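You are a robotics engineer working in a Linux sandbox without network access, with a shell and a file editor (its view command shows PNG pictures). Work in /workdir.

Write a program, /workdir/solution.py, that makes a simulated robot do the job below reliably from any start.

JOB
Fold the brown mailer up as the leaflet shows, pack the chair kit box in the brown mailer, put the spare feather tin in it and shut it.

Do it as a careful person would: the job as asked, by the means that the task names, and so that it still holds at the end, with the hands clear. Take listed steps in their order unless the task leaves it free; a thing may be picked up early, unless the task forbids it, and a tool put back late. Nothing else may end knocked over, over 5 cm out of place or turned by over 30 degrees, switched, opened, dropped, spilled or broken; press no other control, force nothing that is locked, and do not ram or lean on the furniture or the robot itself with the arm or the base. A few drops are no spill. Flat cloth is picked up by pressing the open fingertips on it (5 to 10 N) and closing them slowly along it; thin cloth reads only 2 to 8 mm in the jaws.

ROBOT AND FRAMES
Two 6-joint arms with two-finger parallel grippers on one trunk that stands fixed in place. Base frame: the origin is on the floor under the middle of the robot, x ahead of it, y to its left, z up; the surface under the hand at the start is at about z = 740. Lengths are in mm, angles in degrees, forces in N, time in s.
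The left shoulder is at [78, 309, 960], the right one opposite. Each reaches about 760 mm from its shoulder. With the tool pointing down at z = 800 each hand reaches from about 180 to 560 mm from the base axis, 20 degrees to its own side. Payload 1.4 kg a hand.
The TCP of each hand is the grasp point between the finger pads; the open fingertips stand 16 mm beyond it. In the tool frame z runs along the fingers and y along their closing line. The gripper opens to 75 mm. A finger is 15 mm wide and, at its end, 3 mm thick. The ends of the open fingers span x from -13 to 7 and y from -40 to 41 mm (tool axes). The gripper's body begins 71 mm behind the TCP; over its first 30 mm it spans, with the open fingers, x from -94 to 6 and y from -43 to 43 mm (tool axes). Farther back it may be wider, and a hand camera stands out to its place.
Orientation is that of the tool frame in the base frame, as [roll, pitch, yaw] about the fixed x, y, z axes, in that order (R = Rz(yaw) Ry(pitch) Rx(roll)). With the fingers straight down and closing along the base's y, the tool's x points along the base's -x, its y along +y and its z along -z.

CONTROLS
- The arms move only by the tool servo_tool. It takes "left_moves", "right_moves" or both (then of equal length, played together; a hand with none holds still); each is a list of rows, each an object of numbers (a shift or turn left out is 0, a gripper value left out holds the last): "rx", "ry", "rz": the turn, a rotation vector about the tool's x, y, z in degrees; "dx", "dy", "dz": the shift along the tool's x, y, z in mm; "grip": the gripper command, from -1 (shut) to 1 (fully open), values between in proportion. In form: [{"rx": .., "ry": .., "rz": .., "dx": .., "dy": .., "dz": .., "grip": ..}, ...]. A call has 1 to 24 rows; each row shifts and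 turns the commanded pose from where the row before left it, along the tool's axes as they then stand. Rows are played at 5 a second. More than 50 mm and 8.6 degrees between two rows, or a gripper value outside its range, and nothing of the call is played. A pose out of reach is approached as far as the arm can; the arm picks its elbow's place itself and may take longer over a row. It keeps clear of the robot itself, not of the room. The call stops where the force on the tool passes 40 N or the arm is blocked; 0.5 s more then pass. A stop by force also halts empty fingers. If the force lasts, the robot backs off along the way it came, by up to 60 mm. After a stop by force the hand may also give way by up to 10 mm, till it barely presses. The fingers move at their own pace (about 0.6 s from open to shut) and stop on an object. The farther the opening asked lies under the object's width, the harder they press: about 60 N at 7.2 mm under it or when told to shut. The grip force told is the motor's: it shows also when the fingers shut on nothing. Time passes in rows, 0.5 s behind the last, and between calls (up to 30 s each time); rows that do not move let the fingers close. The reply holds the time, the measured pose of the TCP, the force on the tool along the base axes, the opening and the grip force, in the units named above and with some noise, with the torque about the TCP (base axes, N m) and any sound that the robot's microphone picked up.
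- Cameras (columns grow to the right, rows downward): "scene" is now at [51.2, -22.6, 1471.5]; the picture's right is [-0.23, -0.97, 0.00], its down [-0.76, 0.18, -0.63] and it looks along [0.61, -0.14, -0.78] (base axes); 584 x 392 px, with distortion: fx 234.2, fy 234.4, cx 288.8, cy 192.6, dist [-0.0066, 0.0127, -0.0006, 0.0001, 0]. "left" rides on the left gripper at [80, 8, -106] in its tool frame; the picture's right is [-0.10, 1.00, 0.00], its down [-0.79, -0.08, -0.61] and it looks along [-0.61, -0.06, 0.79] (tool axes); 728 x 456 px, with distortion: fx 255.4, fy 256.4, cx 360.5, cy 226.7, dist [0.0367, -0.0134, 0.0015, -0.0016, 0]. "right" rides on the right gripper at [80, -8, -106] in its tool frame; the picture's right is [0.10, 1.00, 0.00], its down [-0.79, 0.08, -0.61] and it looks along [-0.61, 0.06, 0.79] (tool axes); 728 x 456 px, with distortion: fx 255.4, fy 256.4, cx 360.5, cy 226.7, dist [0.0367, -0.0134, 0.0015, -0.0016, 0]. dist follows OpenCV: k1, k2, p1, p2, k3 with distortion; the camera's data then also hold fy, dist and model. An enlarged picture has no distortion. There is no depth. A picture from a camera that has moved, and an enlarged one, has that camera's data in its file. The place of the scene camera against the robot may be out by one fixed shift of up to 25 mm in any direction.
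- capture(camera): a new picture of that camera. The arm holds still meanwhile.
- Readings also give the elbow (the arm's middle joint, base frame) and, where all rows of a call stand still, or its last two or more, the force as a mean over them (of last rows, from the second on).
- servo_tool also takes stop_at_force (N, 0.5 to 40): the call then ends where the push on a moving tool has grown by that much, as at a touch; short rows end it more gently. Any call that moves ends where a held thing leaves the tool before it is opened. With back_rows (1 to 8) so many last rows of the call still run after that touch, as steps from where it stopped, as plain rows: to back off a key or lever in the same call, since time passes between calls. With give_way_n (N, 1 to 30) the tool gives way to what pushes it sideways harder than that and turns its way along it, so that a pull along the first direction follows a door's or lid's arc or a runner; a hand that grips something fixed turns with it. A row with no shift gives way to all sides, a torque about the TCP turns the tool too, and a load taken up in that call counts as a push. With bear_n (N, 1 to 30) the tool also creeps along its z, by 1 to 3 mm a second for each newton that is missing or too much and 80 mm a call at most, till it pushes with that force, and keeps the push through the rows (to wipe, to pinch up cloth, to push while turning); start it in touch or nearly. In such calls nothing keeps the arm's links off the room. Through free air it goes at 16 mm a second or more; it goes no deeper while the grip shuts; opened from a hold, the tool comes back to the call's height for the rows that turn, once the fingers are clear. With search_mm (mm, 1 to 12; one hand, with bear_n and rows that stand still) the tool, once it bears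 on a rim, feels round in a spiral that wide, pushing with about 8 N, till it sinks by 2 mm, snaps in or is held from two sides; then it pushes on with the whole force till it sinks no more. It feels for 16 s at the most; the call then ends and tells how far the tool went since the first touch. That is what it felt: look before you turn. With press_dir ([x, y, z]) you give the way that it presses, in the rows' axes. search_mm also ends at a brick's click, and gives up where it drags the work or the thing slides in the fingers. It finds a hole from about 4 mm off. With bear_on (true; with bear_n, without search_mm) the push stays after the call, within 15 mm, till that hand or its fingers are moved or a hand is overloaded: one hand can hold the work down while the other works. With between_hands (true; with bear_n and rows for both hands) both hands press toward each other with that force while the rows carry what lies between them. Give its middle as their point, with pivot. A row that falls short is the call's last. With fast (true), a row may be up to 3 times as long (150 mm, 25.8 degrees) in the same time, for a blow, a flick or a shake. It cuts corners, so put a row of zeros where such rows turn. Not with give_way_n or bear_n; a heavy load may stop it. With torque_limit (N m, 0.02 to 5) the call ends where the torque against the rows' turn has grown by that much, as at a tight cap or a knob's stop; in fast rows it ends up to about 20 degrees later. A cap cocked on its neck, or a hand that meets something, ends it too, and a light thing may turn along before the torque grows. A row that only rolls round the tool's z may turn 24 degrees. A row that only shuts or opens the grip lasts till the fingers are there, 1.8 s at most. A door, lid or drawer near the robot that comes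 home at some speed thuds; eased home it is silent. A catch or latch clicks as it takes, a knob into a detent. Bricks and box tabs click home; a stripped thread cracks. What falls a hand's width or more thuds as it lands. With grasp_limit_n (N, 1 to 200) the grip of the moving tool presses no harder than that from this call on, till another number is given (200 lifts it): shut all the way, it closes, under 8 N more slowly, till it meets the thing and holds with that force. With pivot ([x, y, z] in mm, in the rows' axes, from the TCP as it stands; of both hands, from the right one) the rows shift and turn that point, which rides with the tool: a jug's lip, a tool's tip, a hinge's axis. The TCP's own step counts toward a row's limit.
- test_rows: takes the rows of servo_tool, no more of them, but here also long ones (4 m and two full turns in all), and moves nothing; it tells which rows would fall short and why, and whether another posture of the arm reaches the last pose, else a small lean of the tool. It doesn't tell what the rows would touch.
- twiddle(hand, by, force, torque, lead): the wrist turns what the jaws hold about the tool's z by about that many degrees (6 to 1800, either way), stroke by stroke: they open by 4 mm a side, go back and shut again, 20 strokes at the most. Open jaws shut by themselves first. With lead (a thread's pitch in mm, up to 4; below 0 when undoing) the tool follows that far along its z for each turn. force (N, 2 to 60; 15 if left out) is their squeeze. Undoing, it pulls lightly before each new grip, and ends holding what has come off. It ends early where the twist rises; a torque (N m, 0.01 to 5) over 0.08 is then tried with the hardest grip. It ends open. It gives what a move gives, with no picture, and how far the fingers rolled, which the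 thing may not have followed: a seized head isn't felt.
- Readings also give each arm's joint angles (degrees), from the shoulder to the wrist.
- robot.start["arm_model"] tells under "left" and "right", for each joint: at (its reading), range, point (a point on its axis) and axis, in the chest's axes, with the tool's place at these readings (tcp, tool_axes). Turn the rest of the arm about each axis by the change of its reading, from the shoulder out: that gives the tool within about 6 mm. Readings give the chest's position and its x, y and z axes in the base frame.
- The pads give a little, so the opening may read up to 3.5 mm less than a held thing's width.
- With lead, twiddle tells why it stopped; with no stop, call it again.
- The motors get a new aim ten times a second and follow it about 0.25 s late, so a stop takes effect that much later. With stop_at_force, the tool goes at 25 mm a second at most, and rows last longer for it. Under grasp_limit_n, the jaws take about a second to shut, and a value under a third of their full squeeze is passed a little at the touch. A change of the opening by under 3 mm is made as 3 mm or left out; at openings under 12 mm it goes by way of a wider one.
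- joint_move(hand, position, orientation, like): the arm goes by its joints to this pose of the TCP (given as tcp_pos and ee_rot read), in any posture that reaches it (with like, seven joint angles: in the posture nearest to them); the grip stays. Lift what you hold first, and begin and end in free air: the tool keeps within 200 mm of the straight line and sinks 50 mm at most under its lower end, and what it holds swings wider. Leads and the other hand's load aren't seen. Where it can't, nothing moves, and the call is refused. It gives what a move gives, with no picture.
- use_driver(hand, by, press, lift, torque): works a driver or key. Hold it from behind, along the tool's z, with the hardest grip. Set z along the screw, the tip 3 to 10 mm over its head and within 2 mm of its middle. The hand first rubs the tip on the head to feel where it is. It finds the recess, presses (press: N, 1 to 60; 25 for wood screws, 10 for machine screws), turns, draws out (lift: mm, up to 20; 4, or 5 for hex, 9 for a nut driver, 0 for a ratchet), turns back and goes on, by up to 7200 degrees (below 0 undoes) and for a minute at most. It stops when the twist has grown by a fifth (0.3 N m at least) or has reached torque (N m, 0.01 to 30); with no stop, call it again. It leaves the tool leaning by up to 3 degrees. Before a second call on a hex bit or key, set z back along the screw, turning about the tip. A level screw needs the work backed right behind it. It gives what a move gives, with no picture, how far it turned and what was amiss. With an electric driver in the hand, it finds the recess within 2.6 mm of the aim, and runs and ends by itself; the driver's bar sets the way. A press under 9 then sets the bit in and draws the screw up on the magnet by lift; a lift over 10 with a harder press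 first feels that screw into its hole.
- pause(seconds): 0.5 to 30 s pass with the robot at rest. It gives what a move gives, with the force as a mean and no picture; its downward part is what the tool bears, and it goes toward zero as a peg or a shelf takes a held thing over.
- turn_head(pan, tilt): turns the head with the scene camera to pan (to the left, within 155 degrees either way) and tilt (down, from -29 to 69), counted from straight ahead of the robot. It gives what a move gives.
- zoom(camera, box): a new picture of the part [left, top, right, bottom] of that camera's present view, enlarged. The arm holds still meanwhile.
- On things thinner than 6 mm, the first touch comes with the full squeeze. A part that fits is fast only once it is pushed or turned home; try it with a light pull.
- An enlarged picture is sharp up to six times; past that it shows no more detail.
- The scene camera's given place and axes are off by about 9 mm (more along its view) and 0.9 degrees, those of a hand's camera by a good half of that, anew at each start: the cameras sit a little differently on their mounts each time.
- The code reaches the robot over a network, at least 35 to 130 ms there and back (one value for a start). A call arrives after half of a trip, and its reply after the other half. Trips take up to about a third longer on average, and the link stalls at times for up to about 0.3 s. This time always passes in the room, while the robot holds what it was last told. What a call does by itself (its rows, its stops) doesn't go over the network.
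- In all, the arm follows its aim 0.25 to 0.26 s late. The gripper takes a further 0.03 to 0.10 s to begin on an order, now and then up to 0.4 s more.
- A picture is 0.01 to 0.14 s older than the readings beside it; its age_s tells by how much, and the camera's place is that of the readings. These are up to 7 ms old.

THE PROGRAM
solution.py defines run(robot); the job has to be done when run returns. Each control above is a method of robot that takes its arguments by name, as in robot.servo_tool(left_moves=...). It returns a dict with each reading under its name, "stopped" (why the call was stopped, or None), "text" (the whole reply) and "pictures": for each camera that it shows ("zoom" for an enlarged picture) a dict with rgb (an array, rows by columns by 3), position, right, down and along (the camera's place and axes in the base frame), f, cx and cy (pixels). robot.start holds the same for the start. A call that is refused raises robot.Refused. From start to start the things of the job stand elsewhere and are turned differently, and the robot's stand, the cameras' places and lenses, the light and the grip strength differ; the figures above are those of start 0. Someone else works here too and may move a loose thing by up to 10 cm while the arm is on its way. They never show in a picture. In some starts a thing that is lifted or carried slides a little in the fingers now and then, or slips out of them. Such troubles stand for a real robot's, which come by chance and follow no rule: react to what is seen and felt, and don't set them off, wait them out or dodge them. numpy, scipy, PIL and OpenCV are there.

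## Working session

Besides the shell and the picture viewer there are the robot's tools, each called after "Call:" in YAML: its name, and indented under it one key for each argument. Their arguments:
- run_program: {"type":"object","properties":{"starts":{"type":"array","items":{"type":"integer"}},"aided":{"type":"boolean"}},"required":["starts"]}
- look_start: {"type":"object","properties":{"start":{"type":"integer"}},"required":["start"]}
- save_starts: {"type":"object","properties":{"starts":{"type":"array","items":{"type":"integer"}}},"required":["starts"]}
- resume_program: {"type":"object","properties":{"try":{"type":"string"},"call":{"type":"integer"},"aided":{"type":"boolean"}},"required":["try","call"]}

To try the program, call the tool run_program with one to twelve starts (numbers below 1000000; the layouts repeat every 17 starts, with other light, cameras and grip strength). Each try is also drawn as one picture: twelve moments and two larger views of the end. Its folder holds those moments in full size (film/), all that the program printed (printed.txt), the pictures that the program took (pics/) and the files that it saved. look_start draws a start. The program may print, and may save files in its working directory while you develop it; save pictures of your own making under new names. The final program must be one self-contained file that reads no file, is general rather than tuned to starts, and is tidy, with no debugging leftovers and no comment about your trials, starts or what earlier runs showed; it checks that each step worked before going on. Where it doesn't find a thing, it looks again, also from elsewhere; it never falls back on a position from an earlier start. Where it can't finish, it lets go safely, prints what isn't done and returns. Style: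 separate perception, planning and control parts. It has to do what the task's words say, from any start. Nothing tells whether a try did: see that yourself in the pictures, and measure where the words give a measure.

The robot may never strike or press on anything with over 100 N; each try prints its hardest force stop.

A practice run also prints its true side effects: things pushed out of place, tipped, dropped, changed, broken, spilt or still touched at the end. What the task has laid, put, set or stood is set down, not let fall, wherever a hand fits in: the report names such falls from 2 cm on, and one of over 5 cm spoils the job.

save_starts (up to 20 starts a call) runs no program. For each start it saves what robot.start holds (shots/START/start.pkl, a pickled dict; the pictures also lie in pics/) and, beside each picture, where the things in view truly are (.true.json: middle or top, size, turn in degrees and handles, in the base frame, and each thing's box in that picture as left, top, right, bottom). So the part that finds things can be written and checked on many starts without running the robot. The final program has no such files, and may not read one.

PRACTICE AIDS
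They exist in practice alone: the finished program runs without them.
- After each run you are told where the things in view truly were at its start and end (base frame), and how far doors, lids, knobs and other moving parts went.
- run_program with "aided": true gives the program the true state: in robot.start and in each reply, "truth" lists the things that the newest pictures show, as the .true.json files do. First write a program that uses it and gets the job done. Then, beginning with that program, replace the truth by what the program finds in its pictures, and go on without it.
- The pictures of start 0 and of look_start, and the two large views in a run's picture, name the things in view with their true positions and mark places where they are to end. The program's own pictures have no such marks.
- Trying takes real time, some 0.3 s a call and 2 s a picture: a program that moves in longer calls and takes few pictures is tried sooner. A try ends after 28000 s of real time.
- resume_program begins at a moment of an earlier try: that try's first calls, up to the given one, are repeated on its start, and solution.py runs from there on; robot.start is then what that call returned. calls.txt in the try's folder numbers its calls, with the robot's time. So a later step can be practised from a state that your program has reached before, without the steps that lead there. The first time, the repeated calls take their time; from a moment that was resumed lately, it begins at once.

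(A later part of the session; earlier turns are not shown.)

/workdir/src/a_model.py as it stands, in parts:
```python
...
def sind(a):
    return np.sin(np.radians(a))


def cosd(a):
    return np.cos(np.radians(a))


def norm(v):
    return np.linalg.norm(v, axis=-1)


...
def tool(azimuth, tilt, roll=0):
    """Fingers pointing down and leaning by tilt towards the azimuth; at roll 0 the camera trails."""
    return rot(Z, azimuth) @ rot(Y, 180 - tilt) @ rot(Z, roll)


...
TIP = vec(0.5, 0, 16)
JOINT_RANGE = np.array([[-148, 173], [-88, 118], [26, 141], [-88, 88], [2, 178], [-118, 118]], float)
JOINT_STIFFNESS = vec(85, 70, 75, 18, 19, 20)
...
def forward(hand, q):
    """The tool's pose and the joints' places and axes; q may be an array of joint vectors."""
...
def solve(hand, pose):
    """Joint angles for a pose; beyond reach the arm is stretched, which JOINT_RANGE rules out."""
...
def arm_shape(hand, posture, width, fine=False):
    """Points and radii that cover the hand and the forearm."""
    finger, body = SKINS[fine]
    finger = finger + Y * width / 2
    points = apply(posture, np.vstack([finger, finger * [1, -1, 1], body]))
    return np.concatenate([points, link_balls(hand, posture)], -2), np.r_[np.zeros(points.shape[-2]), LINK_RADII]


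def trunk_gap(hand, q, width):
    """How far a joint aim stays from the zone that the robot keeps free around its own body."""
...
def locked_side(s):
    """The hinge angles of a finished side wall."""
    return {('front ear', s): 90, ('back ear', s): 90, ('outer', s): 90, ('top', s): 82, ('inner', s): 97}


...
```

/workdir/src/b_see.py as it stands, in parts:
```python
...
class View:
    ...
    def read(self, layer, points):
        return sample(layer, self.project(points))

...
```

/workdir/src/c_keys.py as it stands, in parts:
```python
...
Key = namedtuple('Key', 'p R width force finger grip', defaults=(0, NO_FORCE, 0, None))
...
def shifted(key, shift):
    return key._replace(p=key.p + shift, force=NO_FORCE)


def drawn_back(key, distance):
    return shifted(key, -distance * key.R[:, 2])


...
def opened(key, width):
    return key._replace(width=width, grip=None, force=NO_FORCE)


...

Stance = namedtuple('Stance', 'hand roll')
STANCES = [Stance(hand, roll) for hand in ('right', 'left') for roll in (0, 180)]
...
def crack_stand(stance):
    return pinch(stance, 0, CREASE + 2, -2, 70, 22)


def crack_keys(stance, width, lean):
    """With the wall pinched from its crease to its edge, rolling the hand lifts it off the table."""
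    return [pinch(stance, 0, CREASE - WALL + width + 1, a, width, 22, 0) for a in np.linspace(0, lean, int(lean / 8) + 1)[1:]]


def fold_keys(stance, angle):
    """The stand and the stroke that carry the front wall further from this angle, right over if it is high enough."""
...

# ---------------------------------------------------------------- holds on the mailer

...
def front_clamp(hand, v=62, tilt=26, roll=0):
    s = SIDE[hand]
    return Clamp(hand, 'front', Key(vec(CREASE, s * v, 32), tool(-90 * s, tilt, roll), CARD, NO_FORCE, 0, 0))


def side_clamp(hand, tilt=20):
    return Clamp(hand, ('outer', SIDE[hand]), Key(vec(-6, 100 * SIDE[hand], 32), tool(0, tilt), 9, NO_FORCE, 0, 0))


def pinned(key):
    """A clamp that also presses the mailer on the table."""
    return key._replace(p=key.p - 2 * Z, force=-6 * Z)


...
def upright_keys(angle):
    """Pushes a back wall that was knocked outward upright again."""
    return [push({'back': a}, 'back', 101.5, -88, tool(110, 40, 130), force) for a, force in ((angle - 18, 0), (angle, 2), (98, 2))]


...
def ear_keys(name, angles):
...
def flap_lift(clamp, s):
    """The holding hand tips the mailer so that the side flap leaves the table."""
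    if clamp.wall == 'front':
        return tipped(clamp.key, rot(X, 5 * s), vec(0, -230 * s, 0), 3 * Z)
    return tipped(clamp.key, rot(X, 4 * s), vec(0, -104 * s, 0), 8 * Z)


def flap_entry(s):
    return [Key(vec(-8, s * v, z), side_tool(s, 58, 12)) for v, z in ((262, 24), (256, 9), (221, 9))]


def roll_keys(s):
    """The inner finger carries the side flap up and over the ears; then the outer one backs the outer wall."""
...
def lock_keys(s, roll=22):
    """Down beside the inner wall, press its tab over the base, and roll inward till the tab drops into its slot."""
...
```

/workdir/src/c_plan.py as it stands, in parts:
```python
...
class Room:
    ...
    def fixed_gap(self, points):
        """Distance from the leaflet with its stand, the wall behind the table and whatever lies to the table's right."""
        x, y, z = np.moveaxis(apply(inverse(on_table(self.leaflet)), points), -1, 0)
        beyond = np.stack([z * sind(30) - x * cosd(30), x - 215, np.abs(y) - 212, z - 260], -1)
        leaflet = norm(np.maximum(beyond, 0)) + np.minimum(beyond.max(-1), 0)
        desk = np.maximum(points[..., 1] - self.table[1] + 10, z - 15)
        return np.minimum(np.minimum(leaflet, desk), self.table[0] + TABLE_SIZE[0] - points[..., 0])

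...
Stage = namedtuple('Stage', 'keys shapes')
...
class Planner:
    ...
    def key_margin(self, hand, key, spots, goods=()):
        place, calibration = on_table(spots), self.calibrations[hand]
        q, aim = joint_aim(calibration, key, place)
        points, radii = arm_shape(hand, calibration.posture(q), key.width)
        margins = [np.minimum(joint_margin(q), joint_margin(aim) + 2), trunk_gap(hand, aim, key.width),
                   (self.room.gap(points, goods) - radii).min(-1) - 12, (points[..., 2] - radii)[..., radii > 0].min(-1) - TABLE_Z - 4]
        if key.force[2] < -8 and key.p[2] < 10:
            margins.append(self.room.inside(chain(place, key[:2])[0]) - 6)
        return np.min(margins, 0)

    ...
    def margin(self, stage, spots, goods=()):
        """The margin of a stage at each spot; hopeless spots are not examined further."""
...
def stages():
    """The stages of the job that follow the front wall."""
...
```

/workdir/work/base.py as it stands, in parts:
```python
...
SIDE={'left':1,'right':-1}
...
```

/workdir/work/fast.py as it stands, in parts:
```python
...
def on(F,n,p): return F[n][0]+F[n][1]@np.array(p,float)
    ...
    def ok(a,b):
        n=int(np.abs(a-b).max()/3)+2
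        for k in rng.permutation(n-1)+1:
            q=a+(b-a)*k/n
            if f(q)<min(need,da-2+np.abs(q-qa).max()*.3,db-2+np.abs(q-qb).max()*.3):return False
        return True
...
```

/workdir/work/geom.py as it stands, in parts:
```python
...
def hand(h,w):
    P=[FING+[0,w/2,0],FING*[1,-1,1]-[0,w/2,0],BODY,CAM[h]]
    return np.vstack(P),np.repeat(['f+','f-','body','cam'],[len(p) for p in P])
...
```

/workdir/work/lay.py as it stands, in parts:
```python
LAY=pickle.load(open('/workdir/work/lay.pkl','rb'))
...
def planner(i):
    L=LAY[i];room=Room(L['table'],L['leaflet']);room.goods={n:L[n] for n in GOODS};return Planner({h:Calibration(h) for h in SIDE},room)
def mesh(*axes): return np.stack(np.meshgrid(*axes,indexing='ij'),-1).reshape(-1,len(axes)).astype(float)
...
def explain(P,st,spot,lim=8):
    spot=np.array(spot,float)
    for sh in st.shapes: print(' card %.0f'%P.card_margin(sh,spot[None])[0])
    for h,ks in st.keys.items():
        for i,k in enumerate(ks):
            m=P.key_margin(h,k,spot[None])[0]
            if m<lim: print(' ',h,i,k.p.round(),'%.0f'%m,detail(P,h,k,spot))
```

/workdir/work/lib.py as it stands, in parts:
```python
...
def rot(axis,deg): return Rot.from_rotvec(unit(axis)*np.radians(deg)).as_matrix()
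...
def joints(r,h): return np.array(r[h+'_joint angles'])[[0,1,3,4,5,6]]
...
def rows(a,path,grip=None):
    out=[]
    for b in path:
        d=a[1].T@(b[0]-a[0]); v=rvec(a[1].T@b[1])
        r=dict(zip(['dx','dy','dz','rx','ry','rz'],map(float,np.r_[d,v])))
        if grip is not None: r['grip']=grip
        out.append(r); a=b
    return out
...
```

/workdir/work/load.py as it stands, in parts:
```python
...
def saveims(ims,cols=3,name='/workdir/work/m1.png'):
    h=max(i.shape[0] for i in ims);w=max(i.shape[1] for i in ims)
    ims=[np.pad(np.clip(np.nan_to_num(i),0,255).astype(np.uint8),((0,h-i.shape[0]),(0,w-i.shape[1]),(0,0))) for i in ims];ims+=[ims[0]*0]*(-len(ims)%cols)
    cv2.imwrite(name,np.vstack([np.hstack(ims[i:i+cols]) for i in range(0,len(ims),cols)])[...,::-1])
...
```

```bash
cd /workdir/work; grep -n "^LIM" base.py; cat > t.py <<'E'
exec(open('load.py').read());exec(open('lay.py').read())
for n in ('047','049','052','065','072','075','077','080','089','090','091'):
    tr_=pickle.load(open(glob.glob('../runs/%s_*/trace.pkl'%n)[0],'rb'))
    for h in SIDE:
        q=np.array([r[h+'_joint angles'] for c,r in tr_])[:,[0,1,3,4,5,6]];a=np.array([solve(h,c[h]) for c,r in tr_])
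        print(n,h[0],q.min(0),q.max(0),'aim q3',a[:,2].min().round(),a[:,2].max().round())
print([j['range'] for j in pickle.load(open('../shots/5/start.pkl','rb'))['arm_model']['left']['joints']] if 'joints' in pickle.load(open('../shots/5/start.pkl','rb'))['arm_model']['left'] else pickle.load(open('../shots/5/start.pkl','rb'))['arm_model']['left'])
E
timeout 100 python3 t.py; for n in 086 087 088; do awk '/^def run\(/{p=1} p' ../runs/${n}_*/solution.py | head -30; ls ../runs/${n}_*; done
```

```text
14:LIM=np.array([[-148,173],[-88,118],[2,175],[-88,88],[2,178],[-118,118]],float)
047 l [16.6 14.2 95.  70.7 90.2 16.6] [16.6 14.2 95.  70.7 90.2 16.6] aim q3 95.0 95.0
047 r [ 19.7   6.9  69.   12.9  62.9 -72.7] [ 35.9  67.4 137.2  82.5  82.7 -50.1] aim q3 69.0 140.0
049 l [ 16.6  14.2  71.5   8.7  64.4 -42.6] [ 61.3  55.  103.4  70.7  93.5  16.6] aim q3 71.0 103.0
049 r [-26.   11.   80.9 -14.6  17.5 -85.6] [ 30.5  58.2 127.7  70.5  81.9  38.6] aim q3 81.0 130.0
052 l [ 29.7  19.6  71.4  -6.3  59.3 -44.6] [ 60.1  51.6 121.8  43.   81.6  38.2] aim q3 72.0 123.0
052 r [-30.   18.9  78.9 -11.7  17.1 -13.9] [ -1.6  68.1 127.6  51.2  49.3  44.3] aim q3 78.0 129.0
065 l [ 29.9  39.  121.7  -6.2  59.3  38. ] [ 29.9  39.  121.8  -6.   59.4  38.1] aim q3 123.0 123.0
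065 r [-22.5  25.  100.4  -4.6  17.   -5.8] [ -1.   33.2 128.   48.6  51.3  36.1] aim q3 99.0 129.0
072 l [ 52.9  36.8  96.6  18.   72.6 -33.4] [ 53.8  39.  100.   21.9  73.6 -32.8] aim q3 98.0 100.0
072 r [-41.6   4.4  46.3 -38.   27.5 -53.4] [ 10.1  68.8 153.   81.8  87.3  80.8] aim q3 46.0 153.0
075 l [ 53.3  38.8  96.6  21.8  73.7 -32.9] [ 53.4  38.8  96.6  22.   73.8 -32.8] aim q3 97.0 97.0
075 r [ 15.3  14.  152.8 -26.3  97.2  10.7] [ 16.9  14.2 153.1 -25.6  98.9  13. ] aim q3 153.0 153.0
077 l [   3.7   16.2   46.4  -63.1   27.5 -103. ] [ 67.7  73.7 145.4  59.2 129.6  79.1] aim q3 47.0 146.0
077 r [ 10.7   6.5 151.7 -18.2  90.    7.3] [ 14.4   8.8 152.2 -15.3  96.5  10.4] aim q3 151.0 153.0
080 l [ 31.7  11.2  65.9 -63.2  59.  -78.1] [ 61.5  44.1 119.8  52.8 121.   58.7] aim q3 65.0 120.0
080 r [ 14.1   8.8 152.1 -18.3  96.1   9.5] [ 14.2   8.9 152.2 -18.2  96.5  10.3] aim q3 153.0 153.0
089 l [ -5.8 -18.9  53.6 -57.5  84.2 -35. ] [ 59.8  57.3 164.4  76.  110.1  69.6] aim q3 54.0 164.0
089 r [-20.8   6.4 100.4 -29.1  23.8 -74.3] [ 21.1  30.6 138.3  69.2  90.6   3.4] aim q3 100.0 138.0
090 l [ 53.9  24.3  98.1  10.   80.3 -18.3] [ 54.3  34.4 111.6  32.7  80.9 -17.7] aim q3 98.0 113.0
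090 r [-16.1  -3.1 100.8 -29.8  23.8 -73.2] [ 21.   29.7 138.2  69.4  90.3   3.3] aim q3 100.0 138.0
091 l [ 32.9  16.3  62.  -19.5  62.7 -32.5] [ 71.9  35.6 127.   59.8 124.8 -16.2] aim q3 61.0 128.0
091 r [ -7.1   7.3 100.7  69.4  88.4  -7.7] [ -7.1   7.3 100.8  69.4  88.4  -7.7] aim q3 100.0 100.0
{'at': [16.59, 14.26, 0.0, 94.97, 70.73, 90.21, 16.62], 'range': [[-148.0, 173.0], [-88.0, 118.0], [0.0, 0.0], [2.0, 175.0], [-88.0, 88.0], [2.0, 178.0], [-118.0, 118.0]], 'point': [[60.0, 300.0, -40.9], [79.2, 294.3, 0.0], [79.2, 294.3, 0.0], [141.5, 275.7, 255.9], [382.1, 204.0, 231.8], [420.0, 192.8, 157.9], [382.2, 204.2, 122.5]], 'axis': [[0.0, 0.0, -1.0], [0.2855, 0.9584, 0.0], [0.0, 0.0, 0.0], [0.2855, 0.9584, 0.0], [0.2855, 0.9584, 0.0], [0.9584, -0.2855, 0.0007], [-0.0017, -0.0033, 1.0]], 'slides': [False, False, False, False, False, False, False], 'tcp': [338.5, 204.6, -8.5], 'tool_axes': [[-1.0, -0.0005, -0.0017], [-0.0005, 1.0, 0.0033], [0.0017, 0.0033, -1.0]]}
def run(robot):
    B=Bot2(robot,M5);B.restore('085');h='right';L='left';B.M=(np.array([360,-84,740.]),rot(Z,17));B.known=dict(BOX,lbe=-81,rwg=16,tf=74,l=-24,bw=87)
    B.look('s')
    B.truth=B.truth+[dict(name='spare feather tin',centre=[224,109,749],yaw=0)]
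    pack(B,L,'spare feather tin',(0,56),45,15)
    park(B,L);B.look('packed');updM(B);print([t for t in B.truth if 'kit' in t['name'] or 'tin' in t['name']])
    grab_wall(B,h);B.look('h');updM(B);fold_wing(B,L);grab_wall(B,L);drop_wall(B,h);B.look('swap');updM(B);fold_wing(B,h)
    drop_wall(B,L);park(B,L);B.look('end');B.save()
calls.txt
film
film.png
log.pkl
pics
printed.txt
solution.py
trace.pkl
def run(robot):
    import time
    B=Bot(robot);rng=np.random.default_rng(1);out=[];t0=time.time()
    while len(out)<1500:
        h=('left','right')[len(out)%2];s=SIDE[h]
        R=tool(rng.uniform(-180,180),np.degrees(np.arccos(rng.uniform(cosd(70),1))),rng.uniform(-180,180))
        y=s*rng.uniform(-60,420);z=745+abs(rng.normal())*70
        a=np.array([400,y,z]);b=np.array([130,y,z])
        if min(margin(h,a+(b-a)*k,R) for k in(0,.3,.6,.8))<6: continue
        q0=ik(h,*B.cmd[h]);q1=ik(h,a+[0,0,60],R)
        path=[fk(h,q0+(q1-q0)*k/6) for k in range(1,7)]+[(a,R),(b,R)]
        try: r=robot.test_rows(**{h+'_moves':rows(B.cmd[h],path)})
        except robot.Refused as e: print(e);continue
        out.append((h,a,b,R,r['text']))
        if len(out)<5: print(r['text'][:600])
    pickle.dump(out,open('body.pkl','wb'))
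body.pkl
calls.txt
film
film.png
pics
printed.txt
solution.py
def run(robot):
    import time
    B=Bot(robot);rng=np.random.default_rng(1);out=[];t0=time.time()
    while len(out)<1500:
        h=('left','right')[len(out)%2];s=SIDE[h]
        R=tool(rng.uniform(-180,180),np.degrees(np.arccos(rng.uniform(cosd(70),1))),rng.uniform(-180,180))
        y=s*rng.uniform(-60,420);z=745+abs(rng.normal())*70
        a=np.array([400,y,z]);b=np.array([130,y,z])
        if min(margin(h,a+(b-a)*k,R) for k in(0,.3,.6,.8))<6: continue
        q0=ik(h,*B.cmd[h]);q1=ik(h,a+[0,0,60],R)
        path=[fk(h,q0+(q1-q0)*k/6) for k in range(1,7)]+[(a,R),(b,R)]
        try: r=robot.test_rows(**{h+'_moves':rows(B.cmd[h],path)})
        except robot.Refused as e: print(e);continue
        out.append((h,a,b,R,r['text']))
        if len(out)<5: print(r['text'][:600])
    pickle.dump(out,open('body.pkl','wb'))
body.pkl
calls.txt
film
film.png
pics
printed.txt
solution.py
```

```bash
cd /workdir/work; cat > t.py <<'E'
exec(open('load.py').read());exec(open('lay.py').read())
D=pickle.load(open(glob.glob('../runs/087_*/body.pkl')[0],'rb'))
print(D[0][4][:500]);rows=[]
for h,a,b,R,t in D:
    m=re.search(r'row 8: ([^;)]*); short by (\d+) mm and (\d+)',t)
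    if not m or 'row 7' in t or 'row 6' in t: continue
    p=b+X*int(m.group(2));q=solve(h,(p,R));po=forward(h,q);pts,r=arm_shape(h,po,75,True);pts,r=pts[:-8],r[:-8]
    A,B=po.joints[1],po.joints[2];s=np.clip((pts-A)@(B-A)/264**2,0,1);d=norm(pts-A-s[:,None]*(B-A))-r;k=d.argmin()
    rows.append((q[2],q[3],q[4],q[5],trunk_gap(h,q,75),d[k],k-len(r)-8,s[k],int(m.group(3)),m.group(1)))
print(len(rows),set(r[-1] for r in rows))
for r in sorted(rows,key=lambda r:-r[0]):
    if r[4]>12 and 'body' in r[-1]: print(np.array(r[:-1]),r[-1][:30])
E
timeout 100 python3 t.py > o.txt; wc -l o.txt; head -8 o.txt; awk 'NR%4==0' o.txt | head -60
```

```text
2 o.txt
left hand would fall short: row 8 (row 8: the arm would meet the robot's body; short by 155.0 mm and 0.0 degrees; no clear posture reaches the last pose from here)
0 set()
```

```bash
cd /workdir/work; sed -i 's/short by (\\d+) mm and (\\d+)/short by ([\\d.]+) mm and ([\\d.]+)/; s/int(m.group(2))/float(m.group(2))/; s/int(m.group(3))/float(m.group(3))/' t.py; timeout 100 python3 t.py > o.txt; wc -l o.txt; head -4 o.txt | cut -c1-300; awk 'NR%3==0' o.txt | cut -c1-60| head -50
```

```text
22 o.txt
left hand would fall short: row 8 (row 8: the arm would meet the robot's body; short by 155.0 mm and 0.0 degrees; no clear posture reaches the last pose from here)
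1296 {'the arm would meet the other arm', "the arm would meet the robot's body"}
[151.  -30.4  88.7 -42.3  12.4 132.2 -13.    0.3   0. ] the arm would meet the robot's
[150.4   9.4  79.8  76.9  19.8 134.2 -13.    0.3   0. ] the arm would meet the robot's
[151.  -30.4  88.7 -42.3  12.4 132.2 -13.    0.3   0. ] the 
[148.7   5.8 126.6 -54.6  12.  139.6 -13.    0.3   0. ] the 
[140.8  33.3  35.1  24.6  12.8  86.7 -18.    0.1   0. ] the 
[ 137.4   40.    47.1   66.3   12.6  162.6 -218.     0.     
[ 134.2   47.8  133.7  -52.5   15.5  150.5 -509.     0.     
[123.4  61.1  60.9  26.9  12.9 109.2 -18.    0.4   0. ] the 
[116.   53.2  68.3  56.   17.8 194.  -18.    0.5   0. ] the 
```

```bash
cd /workdir/work; sed -i 's/\[26, 141\]/[26, 168]/' ../src/a_model.py; python3 - <<'E'
import json,glob
for i in (0,5,7,11,14):
    for t in json.load(open(glob.glob('/workdir/shots/%d/pics/*scene.true.json'%i)[0])) if isinstance(json.load(open(glob.glob('/workdir/shots/%d/pics/*scene.true.json'%i)[0])),list) else json.load(open(glob.glob('/workdir/shots/%d/pics/*scene.true.json'%i)[0]))['things']:
        if 'mailer' not in t['name']: print(i,{k:v for k,v in t.items() if k!='box'})
E
cat > t.py <<'E'
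exec(open('load.py').read())
ims=[pickle.load(open('../runs/092_start%d/log.pkl'%i,'rb'))[0]['pic']['rgb'] for i in (17,19,20,24)]
saveims(ims,2)
E
python3 t.py
```

```text
0 {'name': 'chair kit box', 'centre': [512.0, 184.0, 751.0], 'size': [105.0, 46.0, 22.0], 'yaw': -18.0, 'tilt': 0, 'foot_top_z': [740.0, 762.0]}
0 {'name': 'spare feather tin', 'centre': [347.0, 88.0, 749.0], 'size': [45.0, 45.0, 19.0], 'yaw': -21.0, 'tilt': 0, 'foot_top_z': [740.0, 759.0]}
5 {'name': 'chair kit box', 'centre': [415.0, 236.0, 751.0], 'size': [105.0, 46.0, 22.0], 'yaw': 153.0, 'tilt': 0, 'foot_top_z': [740.0, 762.0]}
5 {'name': 'spare feather tin', 'centre': [224.0, 109.0, 749.0], 'size': [45.0, 45.0, 19.0], 'yaw': 68.0, 'tilt': 0, 'foot_top_z': [740.0, 759.0]}
7 {'name': 'chair kit box', 'centre': [422.0, 315.0, 751.0], 'size': [105.0, 46.0, 22.0], 'yaw': 169.0, 'tilt': 0, 'foot_top_z': [740.0, 762.0]}
7 {'name': 'spare feather tin', 'centre': [489.0, 209.0, 749.0], 'size': [45.0, 45.0, 19.0], 'yaw': 166.0, 'tilt': 0, 'foot_top_z': [740.0, 759.0]}
11 {'name': 'chair kit box', 'centre': [355.0, 214.0, 751.0], 'size': [105.0, 46.0, 22.0], 'yaw': 178.0, 'tilt': 0, 'foot_top_z': [740.0, 762.0]}
11 {'name': 'spare feather tin', 'centre': [349.0, -26.0, 749.0], 'size': [45.0, 45.0, 19.0], 'yaw': 124.0, 'tilt': 0, 'foot_top_z': [740.0, 759.0]}
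14 {'name': 'chair kit box', 'centre': [296.0, 391.0, 751.0], 'size': [105.0, 46.0, 22.0], 'yaw': -1.0, 'tilt': 0, 'foot_top_z': [740.0, 762.0]}
14 {'name': 'spare feather tin', 'centre': [230.0, 296.0, 749.0], 'size': [45.0, 45.0, 19.0], 'yaw': -84.0, 'tilt': 0, 'foot_top_z': [740.0, 759.0]}
```

View /workdir/work/m1.png

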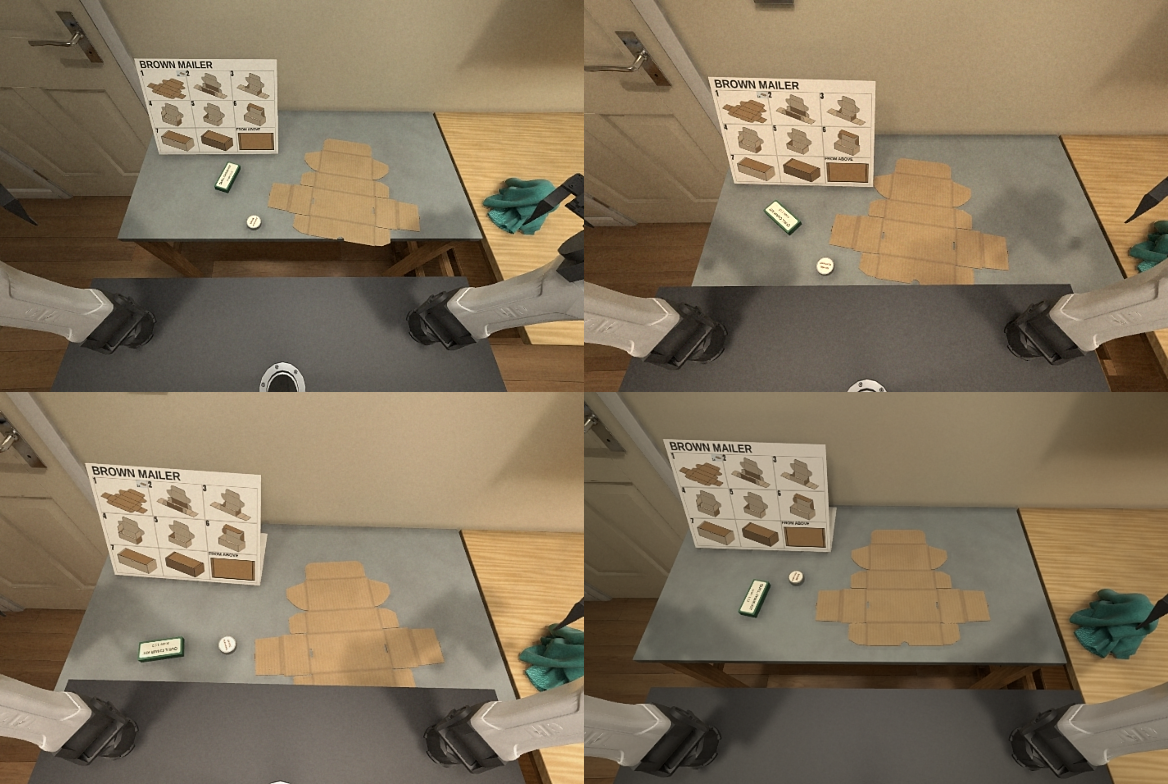

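```bash
cd /workdir/work; sed -i 's/desk = np.maximum(points\[..., 1\] - self.table\[1\] + 10, z - 15)/desk = np.maximum(points[..., 1] - self.table[1] + 70, z - 15)/' ../src/c_plan.py; sed -i 's/trunk_gap(hand, aim, key.width),$/trunk_gap(hand, aim, key.width) - 4,/' ../src/c_plan.py; cat > t.py <<'E'
exec(open('load.py').read());exec(open('lay.py').read())
walls={'front':90,'back':88};ST={}
for s, clamp, shape in ((-1, front_clamp('left'), walls), (1, side_clamp('right', 34), {**walls, **locked_side(-1)})):
    keys, (reach, rolled, off) = flap_entry(s) + roll_keys(s), lock_keys(s)
    for name in (('front ear', s), ('back ear', s)):
        stroke = ear_keys(name, {**shape, ('back ear', s): -29})
        ST[name]=Stage({clamp.hand:[pinned(clamp.key)],OTHER[clamp.hand]:[drawn_back(stroke[0], 30)] + stroke},[shape])
    ST['side', s] = Stage({clamp.hand: [pinned(clamp.key), flap_lift(clamp, s)],OTHER[clamp.hand]: keys + reach + rolled[-1:] + [drawn_back(off, 70)] + upright_keys(80) * (s < 0)}, [shape])
G=mesh(np.arange(280,451,10),np.arange(-400,81,20),np.arange(-35,64,7))
for i in (5,0,7,11,15,3,2):
    P=planner(i);print('layout',i,LAY[i]['leaflet'],LAY[i]['table'])
    for n,st in ST.items():
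        t=time.time();m=P.margin(st,G);k=m.argmax();ok=G[m>4]
        print('  %-14s best %.0f at %s  n>4: %d n>0: %d'%(n,m[k],G[k],len(ok),(m>0).sum()),ok.min(0) if len(ok) else '',ok.max(0) if len(ok) else '','%.1fs'%(time.time()-t))
E
timeout 550 python3 t.py
```

```text
layout 5 [498. 348.  -2.] [ 160. -510.]
  ('front ear', -1) best 12 at [ 300. -280.    7.]  n>4: 1494 n>0: 1644 [ 280. -300.  -21.] [450.  80.  49.] 1.9s
  ('back ear', -1) best 12 at [ 300. -140.    7.]  n>4: 446 n>0: 571 [ 290. -280.  -28.] [450.  80.  14.] 1.3s
  ('side', -1)   best 12 at [350.  60.   7.]  n>4: 208 n>0: 274 [ 310. -200.  -21.] [450.  80.  21.] 1.6s
  ('front ear', 1) best 12 at [ 360. -300.    7.]  n>4: 743 n>0: 876 [ 350. -340.   -7.] [450.  80.  63.] 1.6s
  ('back ear', 1) best 12 at [ 310. -360.    7.]  n>4: 376 n>0: 547 [ 300. -400.    0.] [450. -20.  42.] 1.5s
  ('side', 1)    best 12 at [ 370. -200.    0.]  n>4: 312 n>0: 379 [ 360. -220.   -7.] [450.  80.  21.] 1.6s
layout 0 [616. 230.   2.] [ 305. -605.]
  ('front ear', -1) best 12 at [ 350. -280.   -7.]  n>4: 1306 n>0: 1416 [ 340. -300.  -21.] [450.  80.  49.] 1.6s
  ('back ear', -1) best 12 at [ 350. -220.  -14.]  n>4: 394 n>0: 520 [ 340. -280.  -35.] [450.  80.   7.] 1.3s
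  ('side', -1)   best 12 at [350.  60.   7.]  n>4: 333 n>0: 410 [ 340. -220.  -21.] [450.  80.  14.] 1.5s
  ('front ear', 1) best 12 at [ 360. -300.    7.]  n>4: 757 n>0: 891 [ 350. -340.   -7.] [450.  80.  63.] 1.3s
  ('back ear', 1) best 12 at [ 350. -300.    7.]  n>4: 796 n>0: 1001 [ 340. -400.    0.] [450.  80.  42.] 1.6s
  ('side', 1)    best 12 at [ 370. -200.    0.]  n>4: 588 n>0: 673 [ 360. -240.  -21.] [450.  80.  21.] 1.8s
layout 7 [594. 330.   0.] [ 255. -505.]
  ('front ear', -1) best 12 at [ 300. -260.    7.]  n>4: 1509 n>0: 1650 [ 290. -300.  -21.] [450.  80.  49.] 1.6s
  ('back ear', -1) best 12 at [ 300. -140.    7.]  n>4: 543 n>0: 699 [ 290. -280.  -28.] [450.  80.  14.] 1.4s
  ('side', -1)   best 12 at [350.  60.   7.]  n>4: 316 n>0: 406 [ 310. -180.  -21.] [450.  80.  21.] 1.7s
  ('front ear', 1) best 12 at [ 360. -300.    7.]  n>4: 757 n>0: 891 [ 350. -340.   -7.] [450.  80.  63.] 1.3s
  ('back ear', 1) best 12 at [ 310. -360.    7.]  n>4: 757 n>0: 961 [ 300. -400.    0.] [450.  80.  42.] 1.8s
  ('side', 1)    best 12 at [ 370. -200.    0.]  n>4: 558 n>0: 630 [ 360. -240.  -21.] [450.  80.  21.] 2.0s
layout 11 [442. 158.   1.] [ 105. -705.]
  ('front ear', -1) best 12 at [ 280. -320.   -7.]  n>4: 760 n>0: 871 [ 280. -320.  -14.] [440.  60.  42.] 1.4s
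  ('back ear', -1) best 12 at [ 300. -140.    7.]  n>4: 124 n>0: 184 [ 290. -300.  -14.] [350.  20.   7.] 0.7s
  ('side', -1)   best 4 at [ 360. -180.    0.]  n>4: 1 n>0: 26 [ 360. -180.    0.] [ 360. -180.    0.] 1.0s
  ('front ear', 1) best 12 at [ 360. -300.    7.]  n>4: 158 n>0: 228 [ 350. -340.   -7.] [450. -40.  49.] 0.9s
  ('back ear', 1) best 12 at [ 310. -360.    7.]  n>4: 26 n>0: 50 [ 300. -400.    7.] [ 390. -340.   21.] 0.7s
  ('side', 1)    best 12 at [ 380. -180.    7.]  n>4: 32 n>0: 71 [ 360. -220.    0.] [400.  80.  14.] 1.0s
layout 15 [432. 218.   1.] [ 105. -655.]
  ('front ear', -1) best 12 at [ 280. -320.   -7.]  n>4: 853 n>0: 971 [ 280. -320.  -14.] [450.  80.  42.] 1.2s
  ('back ear', -1) best 12 at [ 300. -140.    7.]  n>4: 153 n>0: 223 [ 290. -300.  -28.] [390.  80.   7.] 1.1s
  ('side', -1)   best 4 at [ 360. -180.    0.]  n>4: 1 n>0: 31 [ 360. -180.    0.] [ 360. -180.    0.] 1.1s
  ('front ear', 1) best 12 at [ 360. -300.    7.]  n>4: 240 n>0: 332 [ 350. -340.   -7.] [450. -20.  56.] 1.3s
  ('back ear', 1) best 12 at [ 310. -360.    7.]  n>4: 60 n>0: 110 [ 300. -400.    7.] [ 410. -300.   21.] 0.9s
  ('side', 1)    best 12 at [ 380. -180.    7.]  n>4: 16 n>0: 54 [ 360. -220.    0.] [400. -80.  14.] 1.1s
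layout 3 [474. 284.  -2.] [ 155. -555.]
  ('front ear', -1) best 12 at [ 280. -320.   -7.]  n>4: 1346 n>0: 1476 [ 280. -320.  -21.] [450.  80.  49.] 1.6s
  ('back ear', -1) best 12 at [ 300. -140.    7.]  n>4: 382 n>0: 494 [ 290. -280.  -28.] [440.  80.  14.] 1.4s
  ('side', -1)   best 12 at [350.  60.   7.]  n>4: 153 n>0: 228 [ 310. -220.  -21.] [450.  80.  21.] 1.7s
  ('front ear', 1) best 12 at [ 360. -300.    7.]  n>4: 607 n>0: 725 [ 350. -340.   -7.] [450.  20.  63.] 1.3s
  ('back ear', 1) best 12 at [ 310. -360.    7.]  n>4: 191 n>0: 321 [ 300. -400.    7.] [450. -60.  42.] 1.4s
  ('side', 1)    best 12 at [ 370. -200.    0.]  n>4: 178 n>0: 239 [ 360. -220.    0.] [450.  80.  21.] 1.4s
layout 2 [488. 194.  -1.] [ 160. -655.]
  ('front ear', -1) best 12 at [ 280. -320.   -7.]  n>4: 1194 n>0: 1336 [ 280. -320.  -14.] [450.  80.  49.] 1.5s
  ('back ear', -1) best 12 at [ 300. -140.    7.]  n>4: 338 n>0: 456 [ 290. -300.  -28.] [400.  80.  14.] 1.2s
  ('side', -1)   best 12 at [360. -60.   7.]  n>4: 172 n>0: 238 [ 310. -200.   -7.] [410.  80.  21.] 1.3s
  ('front ear', 1) best 12 at [ 360. -300.    7.]  n>4: 483 n>0: 590 [ 350. -340.   -7.] [450.  20.  56.] 1.3s
  ('back ear', 1) best 12 at [ 310. -360.    7.]  n>4: 160 n>0: 282 [ 300. -400.    7.] [450. -60.  42.] 1.0s
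  ('side', 1)    best 12 at [ 370. -200.    0.]  n>4: 209 n>0: 286 [ 360. -220.   -7.] [450.  80.  21.] 1.2s
```

```bash
cd /workdir/work; cat > t.py <<'E'
exec(open('load.py').read());exec(open('lay.py').read())
def front(stance):
    c=[crack_stand(stance)]+crack_keys(stance,62,42)[::2]+crack_keys(stance,62,42)[-1:]
    f=[]
    for a in(18,38,55):
        st,ks=fold_keys(stance,a);f+=[st]+ks[1:3]+[shifted(opened(ks[-1],75),55*Z)]
    return Stage({stance.hand:c},[{}]),Stage({stance.hand:f},[{}])
for i in range(17):
    P=planner(i);b=LAY[i]['blank'];G=mesh(np.arange(240,481,5),np.arange(-420,81,10),[b[2]]);d=norm(G[:,:2]-b[:2]);o=[]
    for stance in STANCES:
        c,f=front(stance);mc,mf=P.margin(c,G),P.margin(f,G);m=np.minimum(mc,mf);k=(np.minimum(m,8)-d/60).argmax()
        o.append('%s%-3d %3.0f(c%.0f f%.0f) %4.0f,%4.0f d%3.0f'%(stance.hand[0],stance.roll,m[k],mc.max(),mf.max(),*G[k,:2],d[k]))
    print(i,b,' | '.join(o))
walls={'front':90,'back':88};s=-1;clamp=front_clamp('left');keys, (reach, rolled, off) = flap_entry(s) + roll_keys(s), lock_keys(s)
explain(planner(11),Stage({clamp.hand: [pinned(clamp.key), flap_lift(clamp, s)],OTHER[clamp.hand]: keys + reach + rolled[-1:] + [drawn_back(off, 70)] + upright_keys(80) * (s < 0)}, [walls]),(360,-180,0),12)
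explain(planner(11),stages()['back wall'],(320,-220,-7),12)
for st in front(STANCES[0]): explain(planner(5),st,(379,-129,-4),30)
E
timeout 550 python3 t.py
```

```text
Traceback (most recent call last):
  File "/workdir/work/t.py", line 11, in <module>
    c,f=front(stance);mc,mf=P.margin(c,G),P.margin(f,G);m=np.minimum(mc,mf);k=(np.minimum(m,8)-d/60).argmax()
        ~~~~~^^^^^^^^
  File "/workdir/work/t.py", line 6, in front
    st,ks=fold_keys(stance,a);f+=[st]+ks[1:3]+[shifted(opened(ks[-1],75),55*Z)]
          ~~~~~~~~~^^^^^^^^^^
  File "/workdir/src/c_keys.py", line 76, in fold_keys
    for lean, wall in [(0, angle + 3), (45, 45 + min(rise, 75))] + [(45, 135), (45, 160)] * (rise > 48):
                                                                   ~~~~~~~~~~~~~~~~~~~~~~~^~~~~~~~~~~~~
TypeError: can't multiply sequence by non-int of type 'numpy.bool'
```

```bash
cd /workdir/work; sed -i 's/\[(45, 135), (45, 160)\] \* (rise > 48):/([(45, 135), (45, 160)] if rise > 48 else []):/' ../src/c_keys.py; timeout 550 python3 t.py
```

```text
0 [ 408. -193.  -10.] r0    -1(c11 f0)  370,-160 d 50 | r180   1(c12 f2)  385,-170 d 33 | l0   -15(c-9 f-9)  315,-190 d 93 | l180 -10(c-7 f-8)  350, -20 d182
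1 [ 457. -191.  -66.] r0    12(c12 f12)  455,-190 d  2 | r180 -15(c-15 f-13)  480,-150 d 47 | l0   -15(c0 f-9)  480,-150 d 47 | l180 -15(c9 f-10)  480,-150 d 47
2 [ 306. -139.   -9.] r0     1(c12 f1)  355,-160 d 53 | r180   1(c12 f1)  380,-170 d 80 | l0   -15(c-15 f-15)  310,-130 d 10 | l180 -15(c-15 f-15)  310,-130 d 10
3 [ 274. -166.    5.] r0    -3(c12 f-2)  350,-190 d 80 | r180  -1(c12 f1)  350,-220 d 93 | l0   -10(c-8 f-10)  310, -90 d 84 | l180 -16(c-15 f-15)  300, -60 d109
4 [ 349. -184.  -22.] r0     7(c12 f7)  360,-190 d 13 | r180   1(c9 f1)  405,-240 d 79 | l0   -16(c-14 f-15)  380,-130 d 62 | l180 -16(c-5 f-10)  380,-130 d 62
5 [333. -86. -14.] r0     7(c12 f7)  340,  10 d 96 | r180   1(c10 f2)  390,-200 d127 | l0   -14(c-0 f-12)  320,  10 d 97 | l180  -5(c2 f-3)  320,  10 d 97
6 [ 439. -318.  -22.] r0     8(c12 f9)  360,-160 d177 | r180   1(c10 f2)  405,-240 d 85 | l0   -15(c-9 f-15)  480,-240 d 88 | l180  -8(c-2 f-6)  315,  30 d369
7 [408. -96.   1.] r0    -1(c12 f-1)  340,-110 d 69 | r180  -0(c12 f1)  360,-110 d 50 | l0    -3(c6 f-3)  320, -20 d116 | l180 -12(c-12 f-8)  400,  20 d116
8 [ 416. -217.   32.] r0    -7(c9 f-4)  365,-250 d 61 | r180   2(c12 f6)  310,-310 d141 | l0     5(c8 f12)  345,-120 d120 | l180 -15(c-15 f-15)  405,-170 d 48
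9 [ 445. -173.   -7.] r0     1(c12 f1)  350,-150 d 98 | r180   1(c12 f2)  375,-160 d 71 | l0    -9(c-0 f-8)  315, -10 d208 | l180 -11(c-11 f-7)  365, -20 d173
10 [ 395. -289.   14.] r0    -7(c11 f-4)  365,-290 d 30 | r180  -0(c12 f2)  305,-390 d135 | l0    -1(c-1 f-0)  325,-100 d202 | l180 -15(c-15 f-15)  265,-290 d130
11 [ 262. -310.    3.] r0    -3(c2 f-2)  350,-220 d126 | r180  -1(c11 f3)  295,-420 d115 | l0   -13(c-13 f-13)  315,-270 d 66 | l180 -15(c-15 f-15)  260,-150 d160
12 [ 329. -244.   -1.] r0    -2(c6 f-1)  350,-230 d 25 | r180  -0(c8 f3)  360,-200 d 54 | l0   -13(c-13 f-13)  330,-290 d 46 | l180 -17(c-17 f-15)  240,-120 d153
13 [ 357. -107.   48.] r0    -9(c3 f-6)  350,-170 d 63 | r180   8(c12 f12)  310,-410 d307 | l0    -9(c-4 f7)  355,-100 d  7 | l180 -15(c-15 f-15)  390,-120 d 35
14 [326. -97.  -5.] r0     0(c12 f0)  345, -90 d 20 | r180   1(c12 f1)  370,-150 d 69 | l0    -7(c1 f-7)  315, -10 d 88 | l180 -11(c-9 f-8)  375, -10 d100
15 [ 264. -251.   23.] r0    -8(c-8 f-4)  365,-250 d101 | r180   0(c12 f6)  315,-320 d 86 | l0   -13(c-13 f-13)  320,-220 d 64 | l180 -18(c-18 f-18)  310,-170 d 93
16 [ 348. -336.   44.] r0   -15(c-13 f-10)  350,-220 d116 | r180   7(c12 f12)  305,-420 d 94 | l0   -13(c-13 f-13)  400,-310 d 58 | l180 -15(c-15 f-15)  375,-250 d 90
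 card 20
  right 0 [  -8. -262.   24.] 5 j4 5/5 trunk 121 room 96[ 400. -644.  811.](-15) low 36(8)
  right 1 [  -8. -256.    9.] 8 j4 8/8 trunk 116 room 102[ 401. -638.  797.](-15) low 22(8)
  right 4 [  -8. -212.   48.] 7 j4 7/6 trunk 89 room 137[ 391. -603.  931.](-14) low 47(8)
  right 5 [  -8. -181.   85.] 4 j4 4/4 trunk 75 room 159[ 395. -578.  953.](-14) low 69(8)
  right 18 [-44. -98.  87.] 10 j3 10/10 trunk 14 room 253[ 320. -256.  830.](-80) low 126(5)
  right 19 [ 81. -88.  42.] 5 j4 10/10 trunk 222 room 17[ 593. -401.  872.](-15) low 82(14)
 card 25
  right 18 [ 103. -127.  192.] 10 j4 10/10 trunk 138 room 164[ 421. -576.  952.](-15) low 177(8)
 card 34
  right 3 [-54. -35.   3.] 8 j4 8/19 trunk 134 room 184[481. -95. 851.](-15) low 76(8)
  right 4 [-54. -35.   3.] 8 j4 8/19 trunk 134 room 184[481. -95. 851.](-15) low 76(8)
 card 34
  right 0 [-43. -35.   3.] 30 j3 34/31 trunk 34 room 267[360. -82. 823.](-52) low 95(14)
  right 1 [-43. -35.   3.] 6 j4 6/16 trunk 136 room 165[ 500. -134.  850.](-15) low 75(8)
  right 2 [-43. -35.  58.] -1 j4 -1/-1 trunk 112 room 168[ 497. -134.  908.](-15) low 133(8)
  right 4 [-33. -35.   3.] 3 j4 3/13 trunk 161 room 149[ 516. -136.  844.](-15) low 69(8)
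  right 5 [-33. -35.   3.] 2 j4 2/12 trunk 201 room 136[ 529. -138.  831.](-15) low 56(8)
  right 6 [-33. -35.  58.] -4 j4 -4/-4 trunk 123 room 157[ 508. -135.  907.](-15) low 132(8)
  right 8 [-19. -35.   3.] -1 j4 -1/9 trunk 185 room 131[ 534. -139.  840.](-15) low 65(8)
  right 9 [-19. -35.   3.] -2 j4 -2/9 trunk 203 room 125[ 540. -140.  834.](-15) low 59(8)
  right 10 [-19. -35.  58.] -7 j4 -7/-7 trunk 136 room 143[ 522. -137.  907.](-15) low 132(8)
```

```bash
cd /workdir/work; python3 - <<'E'
import re
p='/workdir/src/c_keys.py';s=open(p).read()
a=s.index("Stance = namedtuple");b=s.index("# ---------------------------------------------------------------- holds on")
s=s[:a]+'''# Ways to pinch the front wall: the hand, where along the wall, its sideways tilt and the side that its camera is on.
Stance = namedtuple('Stance', 'hand v tilt roll')
CREASE, LEAN = -51.5, 34


def pinch(stance, u, lean, width, force, grip=None):
    """One finger stands on the base at u and the hand leans inward about it; the other is outside the front wall."""
    R = tool(-90 * SIDE[stance.hand], stance.tilt, stance.roll)
    lowest_corner = 5.5 * abs(sind(stance.tilt))
    return Key(vec(u, stance.v, CARD + lowest_corner), rot(Y, lean) @ R, width, -force * Z, np.sign(R[0, 1]), grip)


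def crack_stand(stance):
    return pinch(stance, CREASE + 2, -2, 70, 22)


def crack_keys(stance, width, lean):
    """With the wall pinched from its crease to its edge, rolling the hand lifts it off the table."""
    return [pinch(stance, CREASE - WALL + width + 1, a, width, 22, 0) for a in np.linspace(0, lean, int(lean / 8) + 1)[1:]]


def fold_keys(stance, angle):
    """The stand and the stroke that carry the front wall further from this angle, right over if it is high enough."""
    foot = min(42, 70 - WALL * cosd(angle))
    rise = np.degrees(np.arcsin(min(1, (WALL * sind(angle) + foot * sind(LEAN)) / WALL)))
    steps = [(0, angle + 3), (LEAN, LEAN + min(rise, 75))] + ([(LEAN, LEAN + 90), (LEAN, LEAN + 110)] if rise > 48 else [])
    stroke = []
    for lean, wall in steps:
        width = foot * cosd(lean) + WALL * cosd(wall - lean) + 1.5 if wall - lean <= 90 else foot * sind(wall) / sind(wall - lean)
        stroke.append(pinch(stance, CREASE + foot, lean, width, 20, max(0, width - 12)))
    return pinch(stance, CREASE + foot, 0, min(75, foot + WALL * cosd(angle) + 12), 20), stroke


'''+s[b:]
open(p,'w').write(s)
E
cat > t.py <<'E'
exec(open('load.py').read());exec(open('lay.py').read())
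def front(stance):
    st,ks=fold_keys(stance,45)
    return Stage({stance.hand:[crack_stand(stance),crack_keys(stance,62,LEAN)[-1],st,ks[1],ks[2],shifted(opened(ks[2],75),40*Z)]},[{}])
ST=[Stance(h,v,t,r) for h in SIDE for v in(-60,60) for t in(-10,0,10,20) for r in(0,180)]
for i in range(17):
    P=planner(i);b=LAY[i]['blank'];G=mesh(np.arange(250,481,10),np.arange(-420,21,20),[b[2]]);d=norm(G[:,:2]-b[:2]);o=[]
    for stance in ST:
        m=P.margin(front(stance),G);sc=np.minimum(m,10)-d/40;k=sc.argmax()
        o.append((sc[k],'%s%+d/%d/%d m%.0f %.0f,%.0f d%.0f'%(stance.hand[0],*stance[1:],m[k],*G[k,:2],d[k])))
    print(i,b,' | '.join(t for s,t in sorted(o)[::-1][:4]))
E
timeout 550 python3 t.py
```

```text
0 [ 408. -193.  -10.] r-60/20/180 m12 410,-200 d7 | r-60/20/0 m12 410,-200 d7 | r-60/10/180 m12 410,-200 d7 | r-60/10/0 m10 410,-200 d7
1 [ 457. -191.  -66.] r-60/20/0 m12 460,-200 d9 | r-60/10/0 m12 460,-200 d9 | r-60/0/0 m12 460,-200 d9 | r-60/-10/0 m12 460,-200 d9
2 [ 306. -139.   -9.] r+60/0/0 m12 340,-160 d40 | r-60/-10/0 m10 350,-180 d60 | r+60/10/0 m11 350,-180 d60 | r-60/0/0 m12 370,-180 d76
3 [ 274. -166.    5.] r-60/20/180 m12 340,-200 d74 | r-60/-10/0 m11 350,-160 d76 | l+60/20/0 m12 350,-160 d76 | r-60/10/180 m10 350,-200 d83
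4 [ 349. -184.  -22.] r-60/-10/0 m12 350,-180 d4 | r+60/20/0 m12 350,-180 d4 | r+60/10/0 m12 350,-180 d4 | r+60/0/0 m12 350,-180 d4
5 [333. -86. -14.] r+60/10/0 m12 330,-80 d7 | r+60/20/0 m12 340,-80 d9 | r+60/0/0 m11 320,-80 d14 | r-60/-10/0 m11 350,-100 d22
6 [ 439. -318.  -22.] r+60/20/180 m11 440,-320 d2 | r-60/20/180 m11 440,-300 d18 | r+60/20/0 m12 420,-320 d19 | r-60/10/180 m10 430,-300 d20
7 [408. -96.   1.] r-60/20/180 m12 410,-100 d4 | r-60/20/0 m10 400,-100 d9 | r-60/10/180 m11 400,-100 d9 | r+60/20/0 m10 400,-100 d9
8 [ 416. -217.   32.] l+60/20/0 m12 400,-220 d16 | r+60/-10/180 m10 410,-240 d24 | r-60/-10/180 m10 390,-220 d26 | r+60/0/180 m10 390,-220 d26
9 [ 445. -173.   -7.] r-60/20/180 m10 440,-180 d9 | r-60/10/180 m11 420,-180 d26 | r+60/20/0 m11 420,-180 d26 | r-60/20/0 m11 420,-160 d28
10 [ 395. -289.   14.] r-60/-10/180 m11 390,-280 d10 | r-60/-10/0 m12 390,-280 d10 | r+60/10/180 m10 390,-280 d10 | r+60/0/180 m10 390,-280 d10
11 [ 262. -310.    3.] r-60/20/180 m11 290,-360 d57 | r-60/10/180 m11 300,-380 d80 | r-60/0/180 m12 340,-400 d119 | r+60/20/180 m11 340,-400 d119
12 [ 329. -244.   -1.] r-60/20/180 m11 350,-240 d21 | r+60/-10/0 m10 350,-260 d26 | r-60/10/180 m10 350,-300 d60 | r+60/20/180 m10 350,-320 d79
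13 [ 357. -107.   48.] r-60/-10/180 m11 330,-120 d30 | r-60/0/180 m10 330,-140 d43 | r+60/20/180 m10 340,-140 d37 | r-60/10/180 m10 300,-140 d66
14 [326. -97.  -5.] r+60/10/0 m12 340,-80 d22 | r+60/20/0 m11 350,-100 d24 | r-60/0/0 m12 360,-100 d34 | r-60/-10/0 m10 350,-120 d33
15 [ 264. -251.   23.] r-60/20/180 m12 290,-260 d28 | r-60/10/180 m11 300,-280 d46 | r-60/0/180 m11 320,-260 d57 | r-60/-10/180 m12 340,-260 d77
16 [ 348. -336.   44.] r-60/0/180 m12 350,-340 d4 | r-60/-10/180 m12 350,-340 d4 | r+60/20/180 m12 350,-340 d4 | r+60/10/180 m11 350,-340 d4
```

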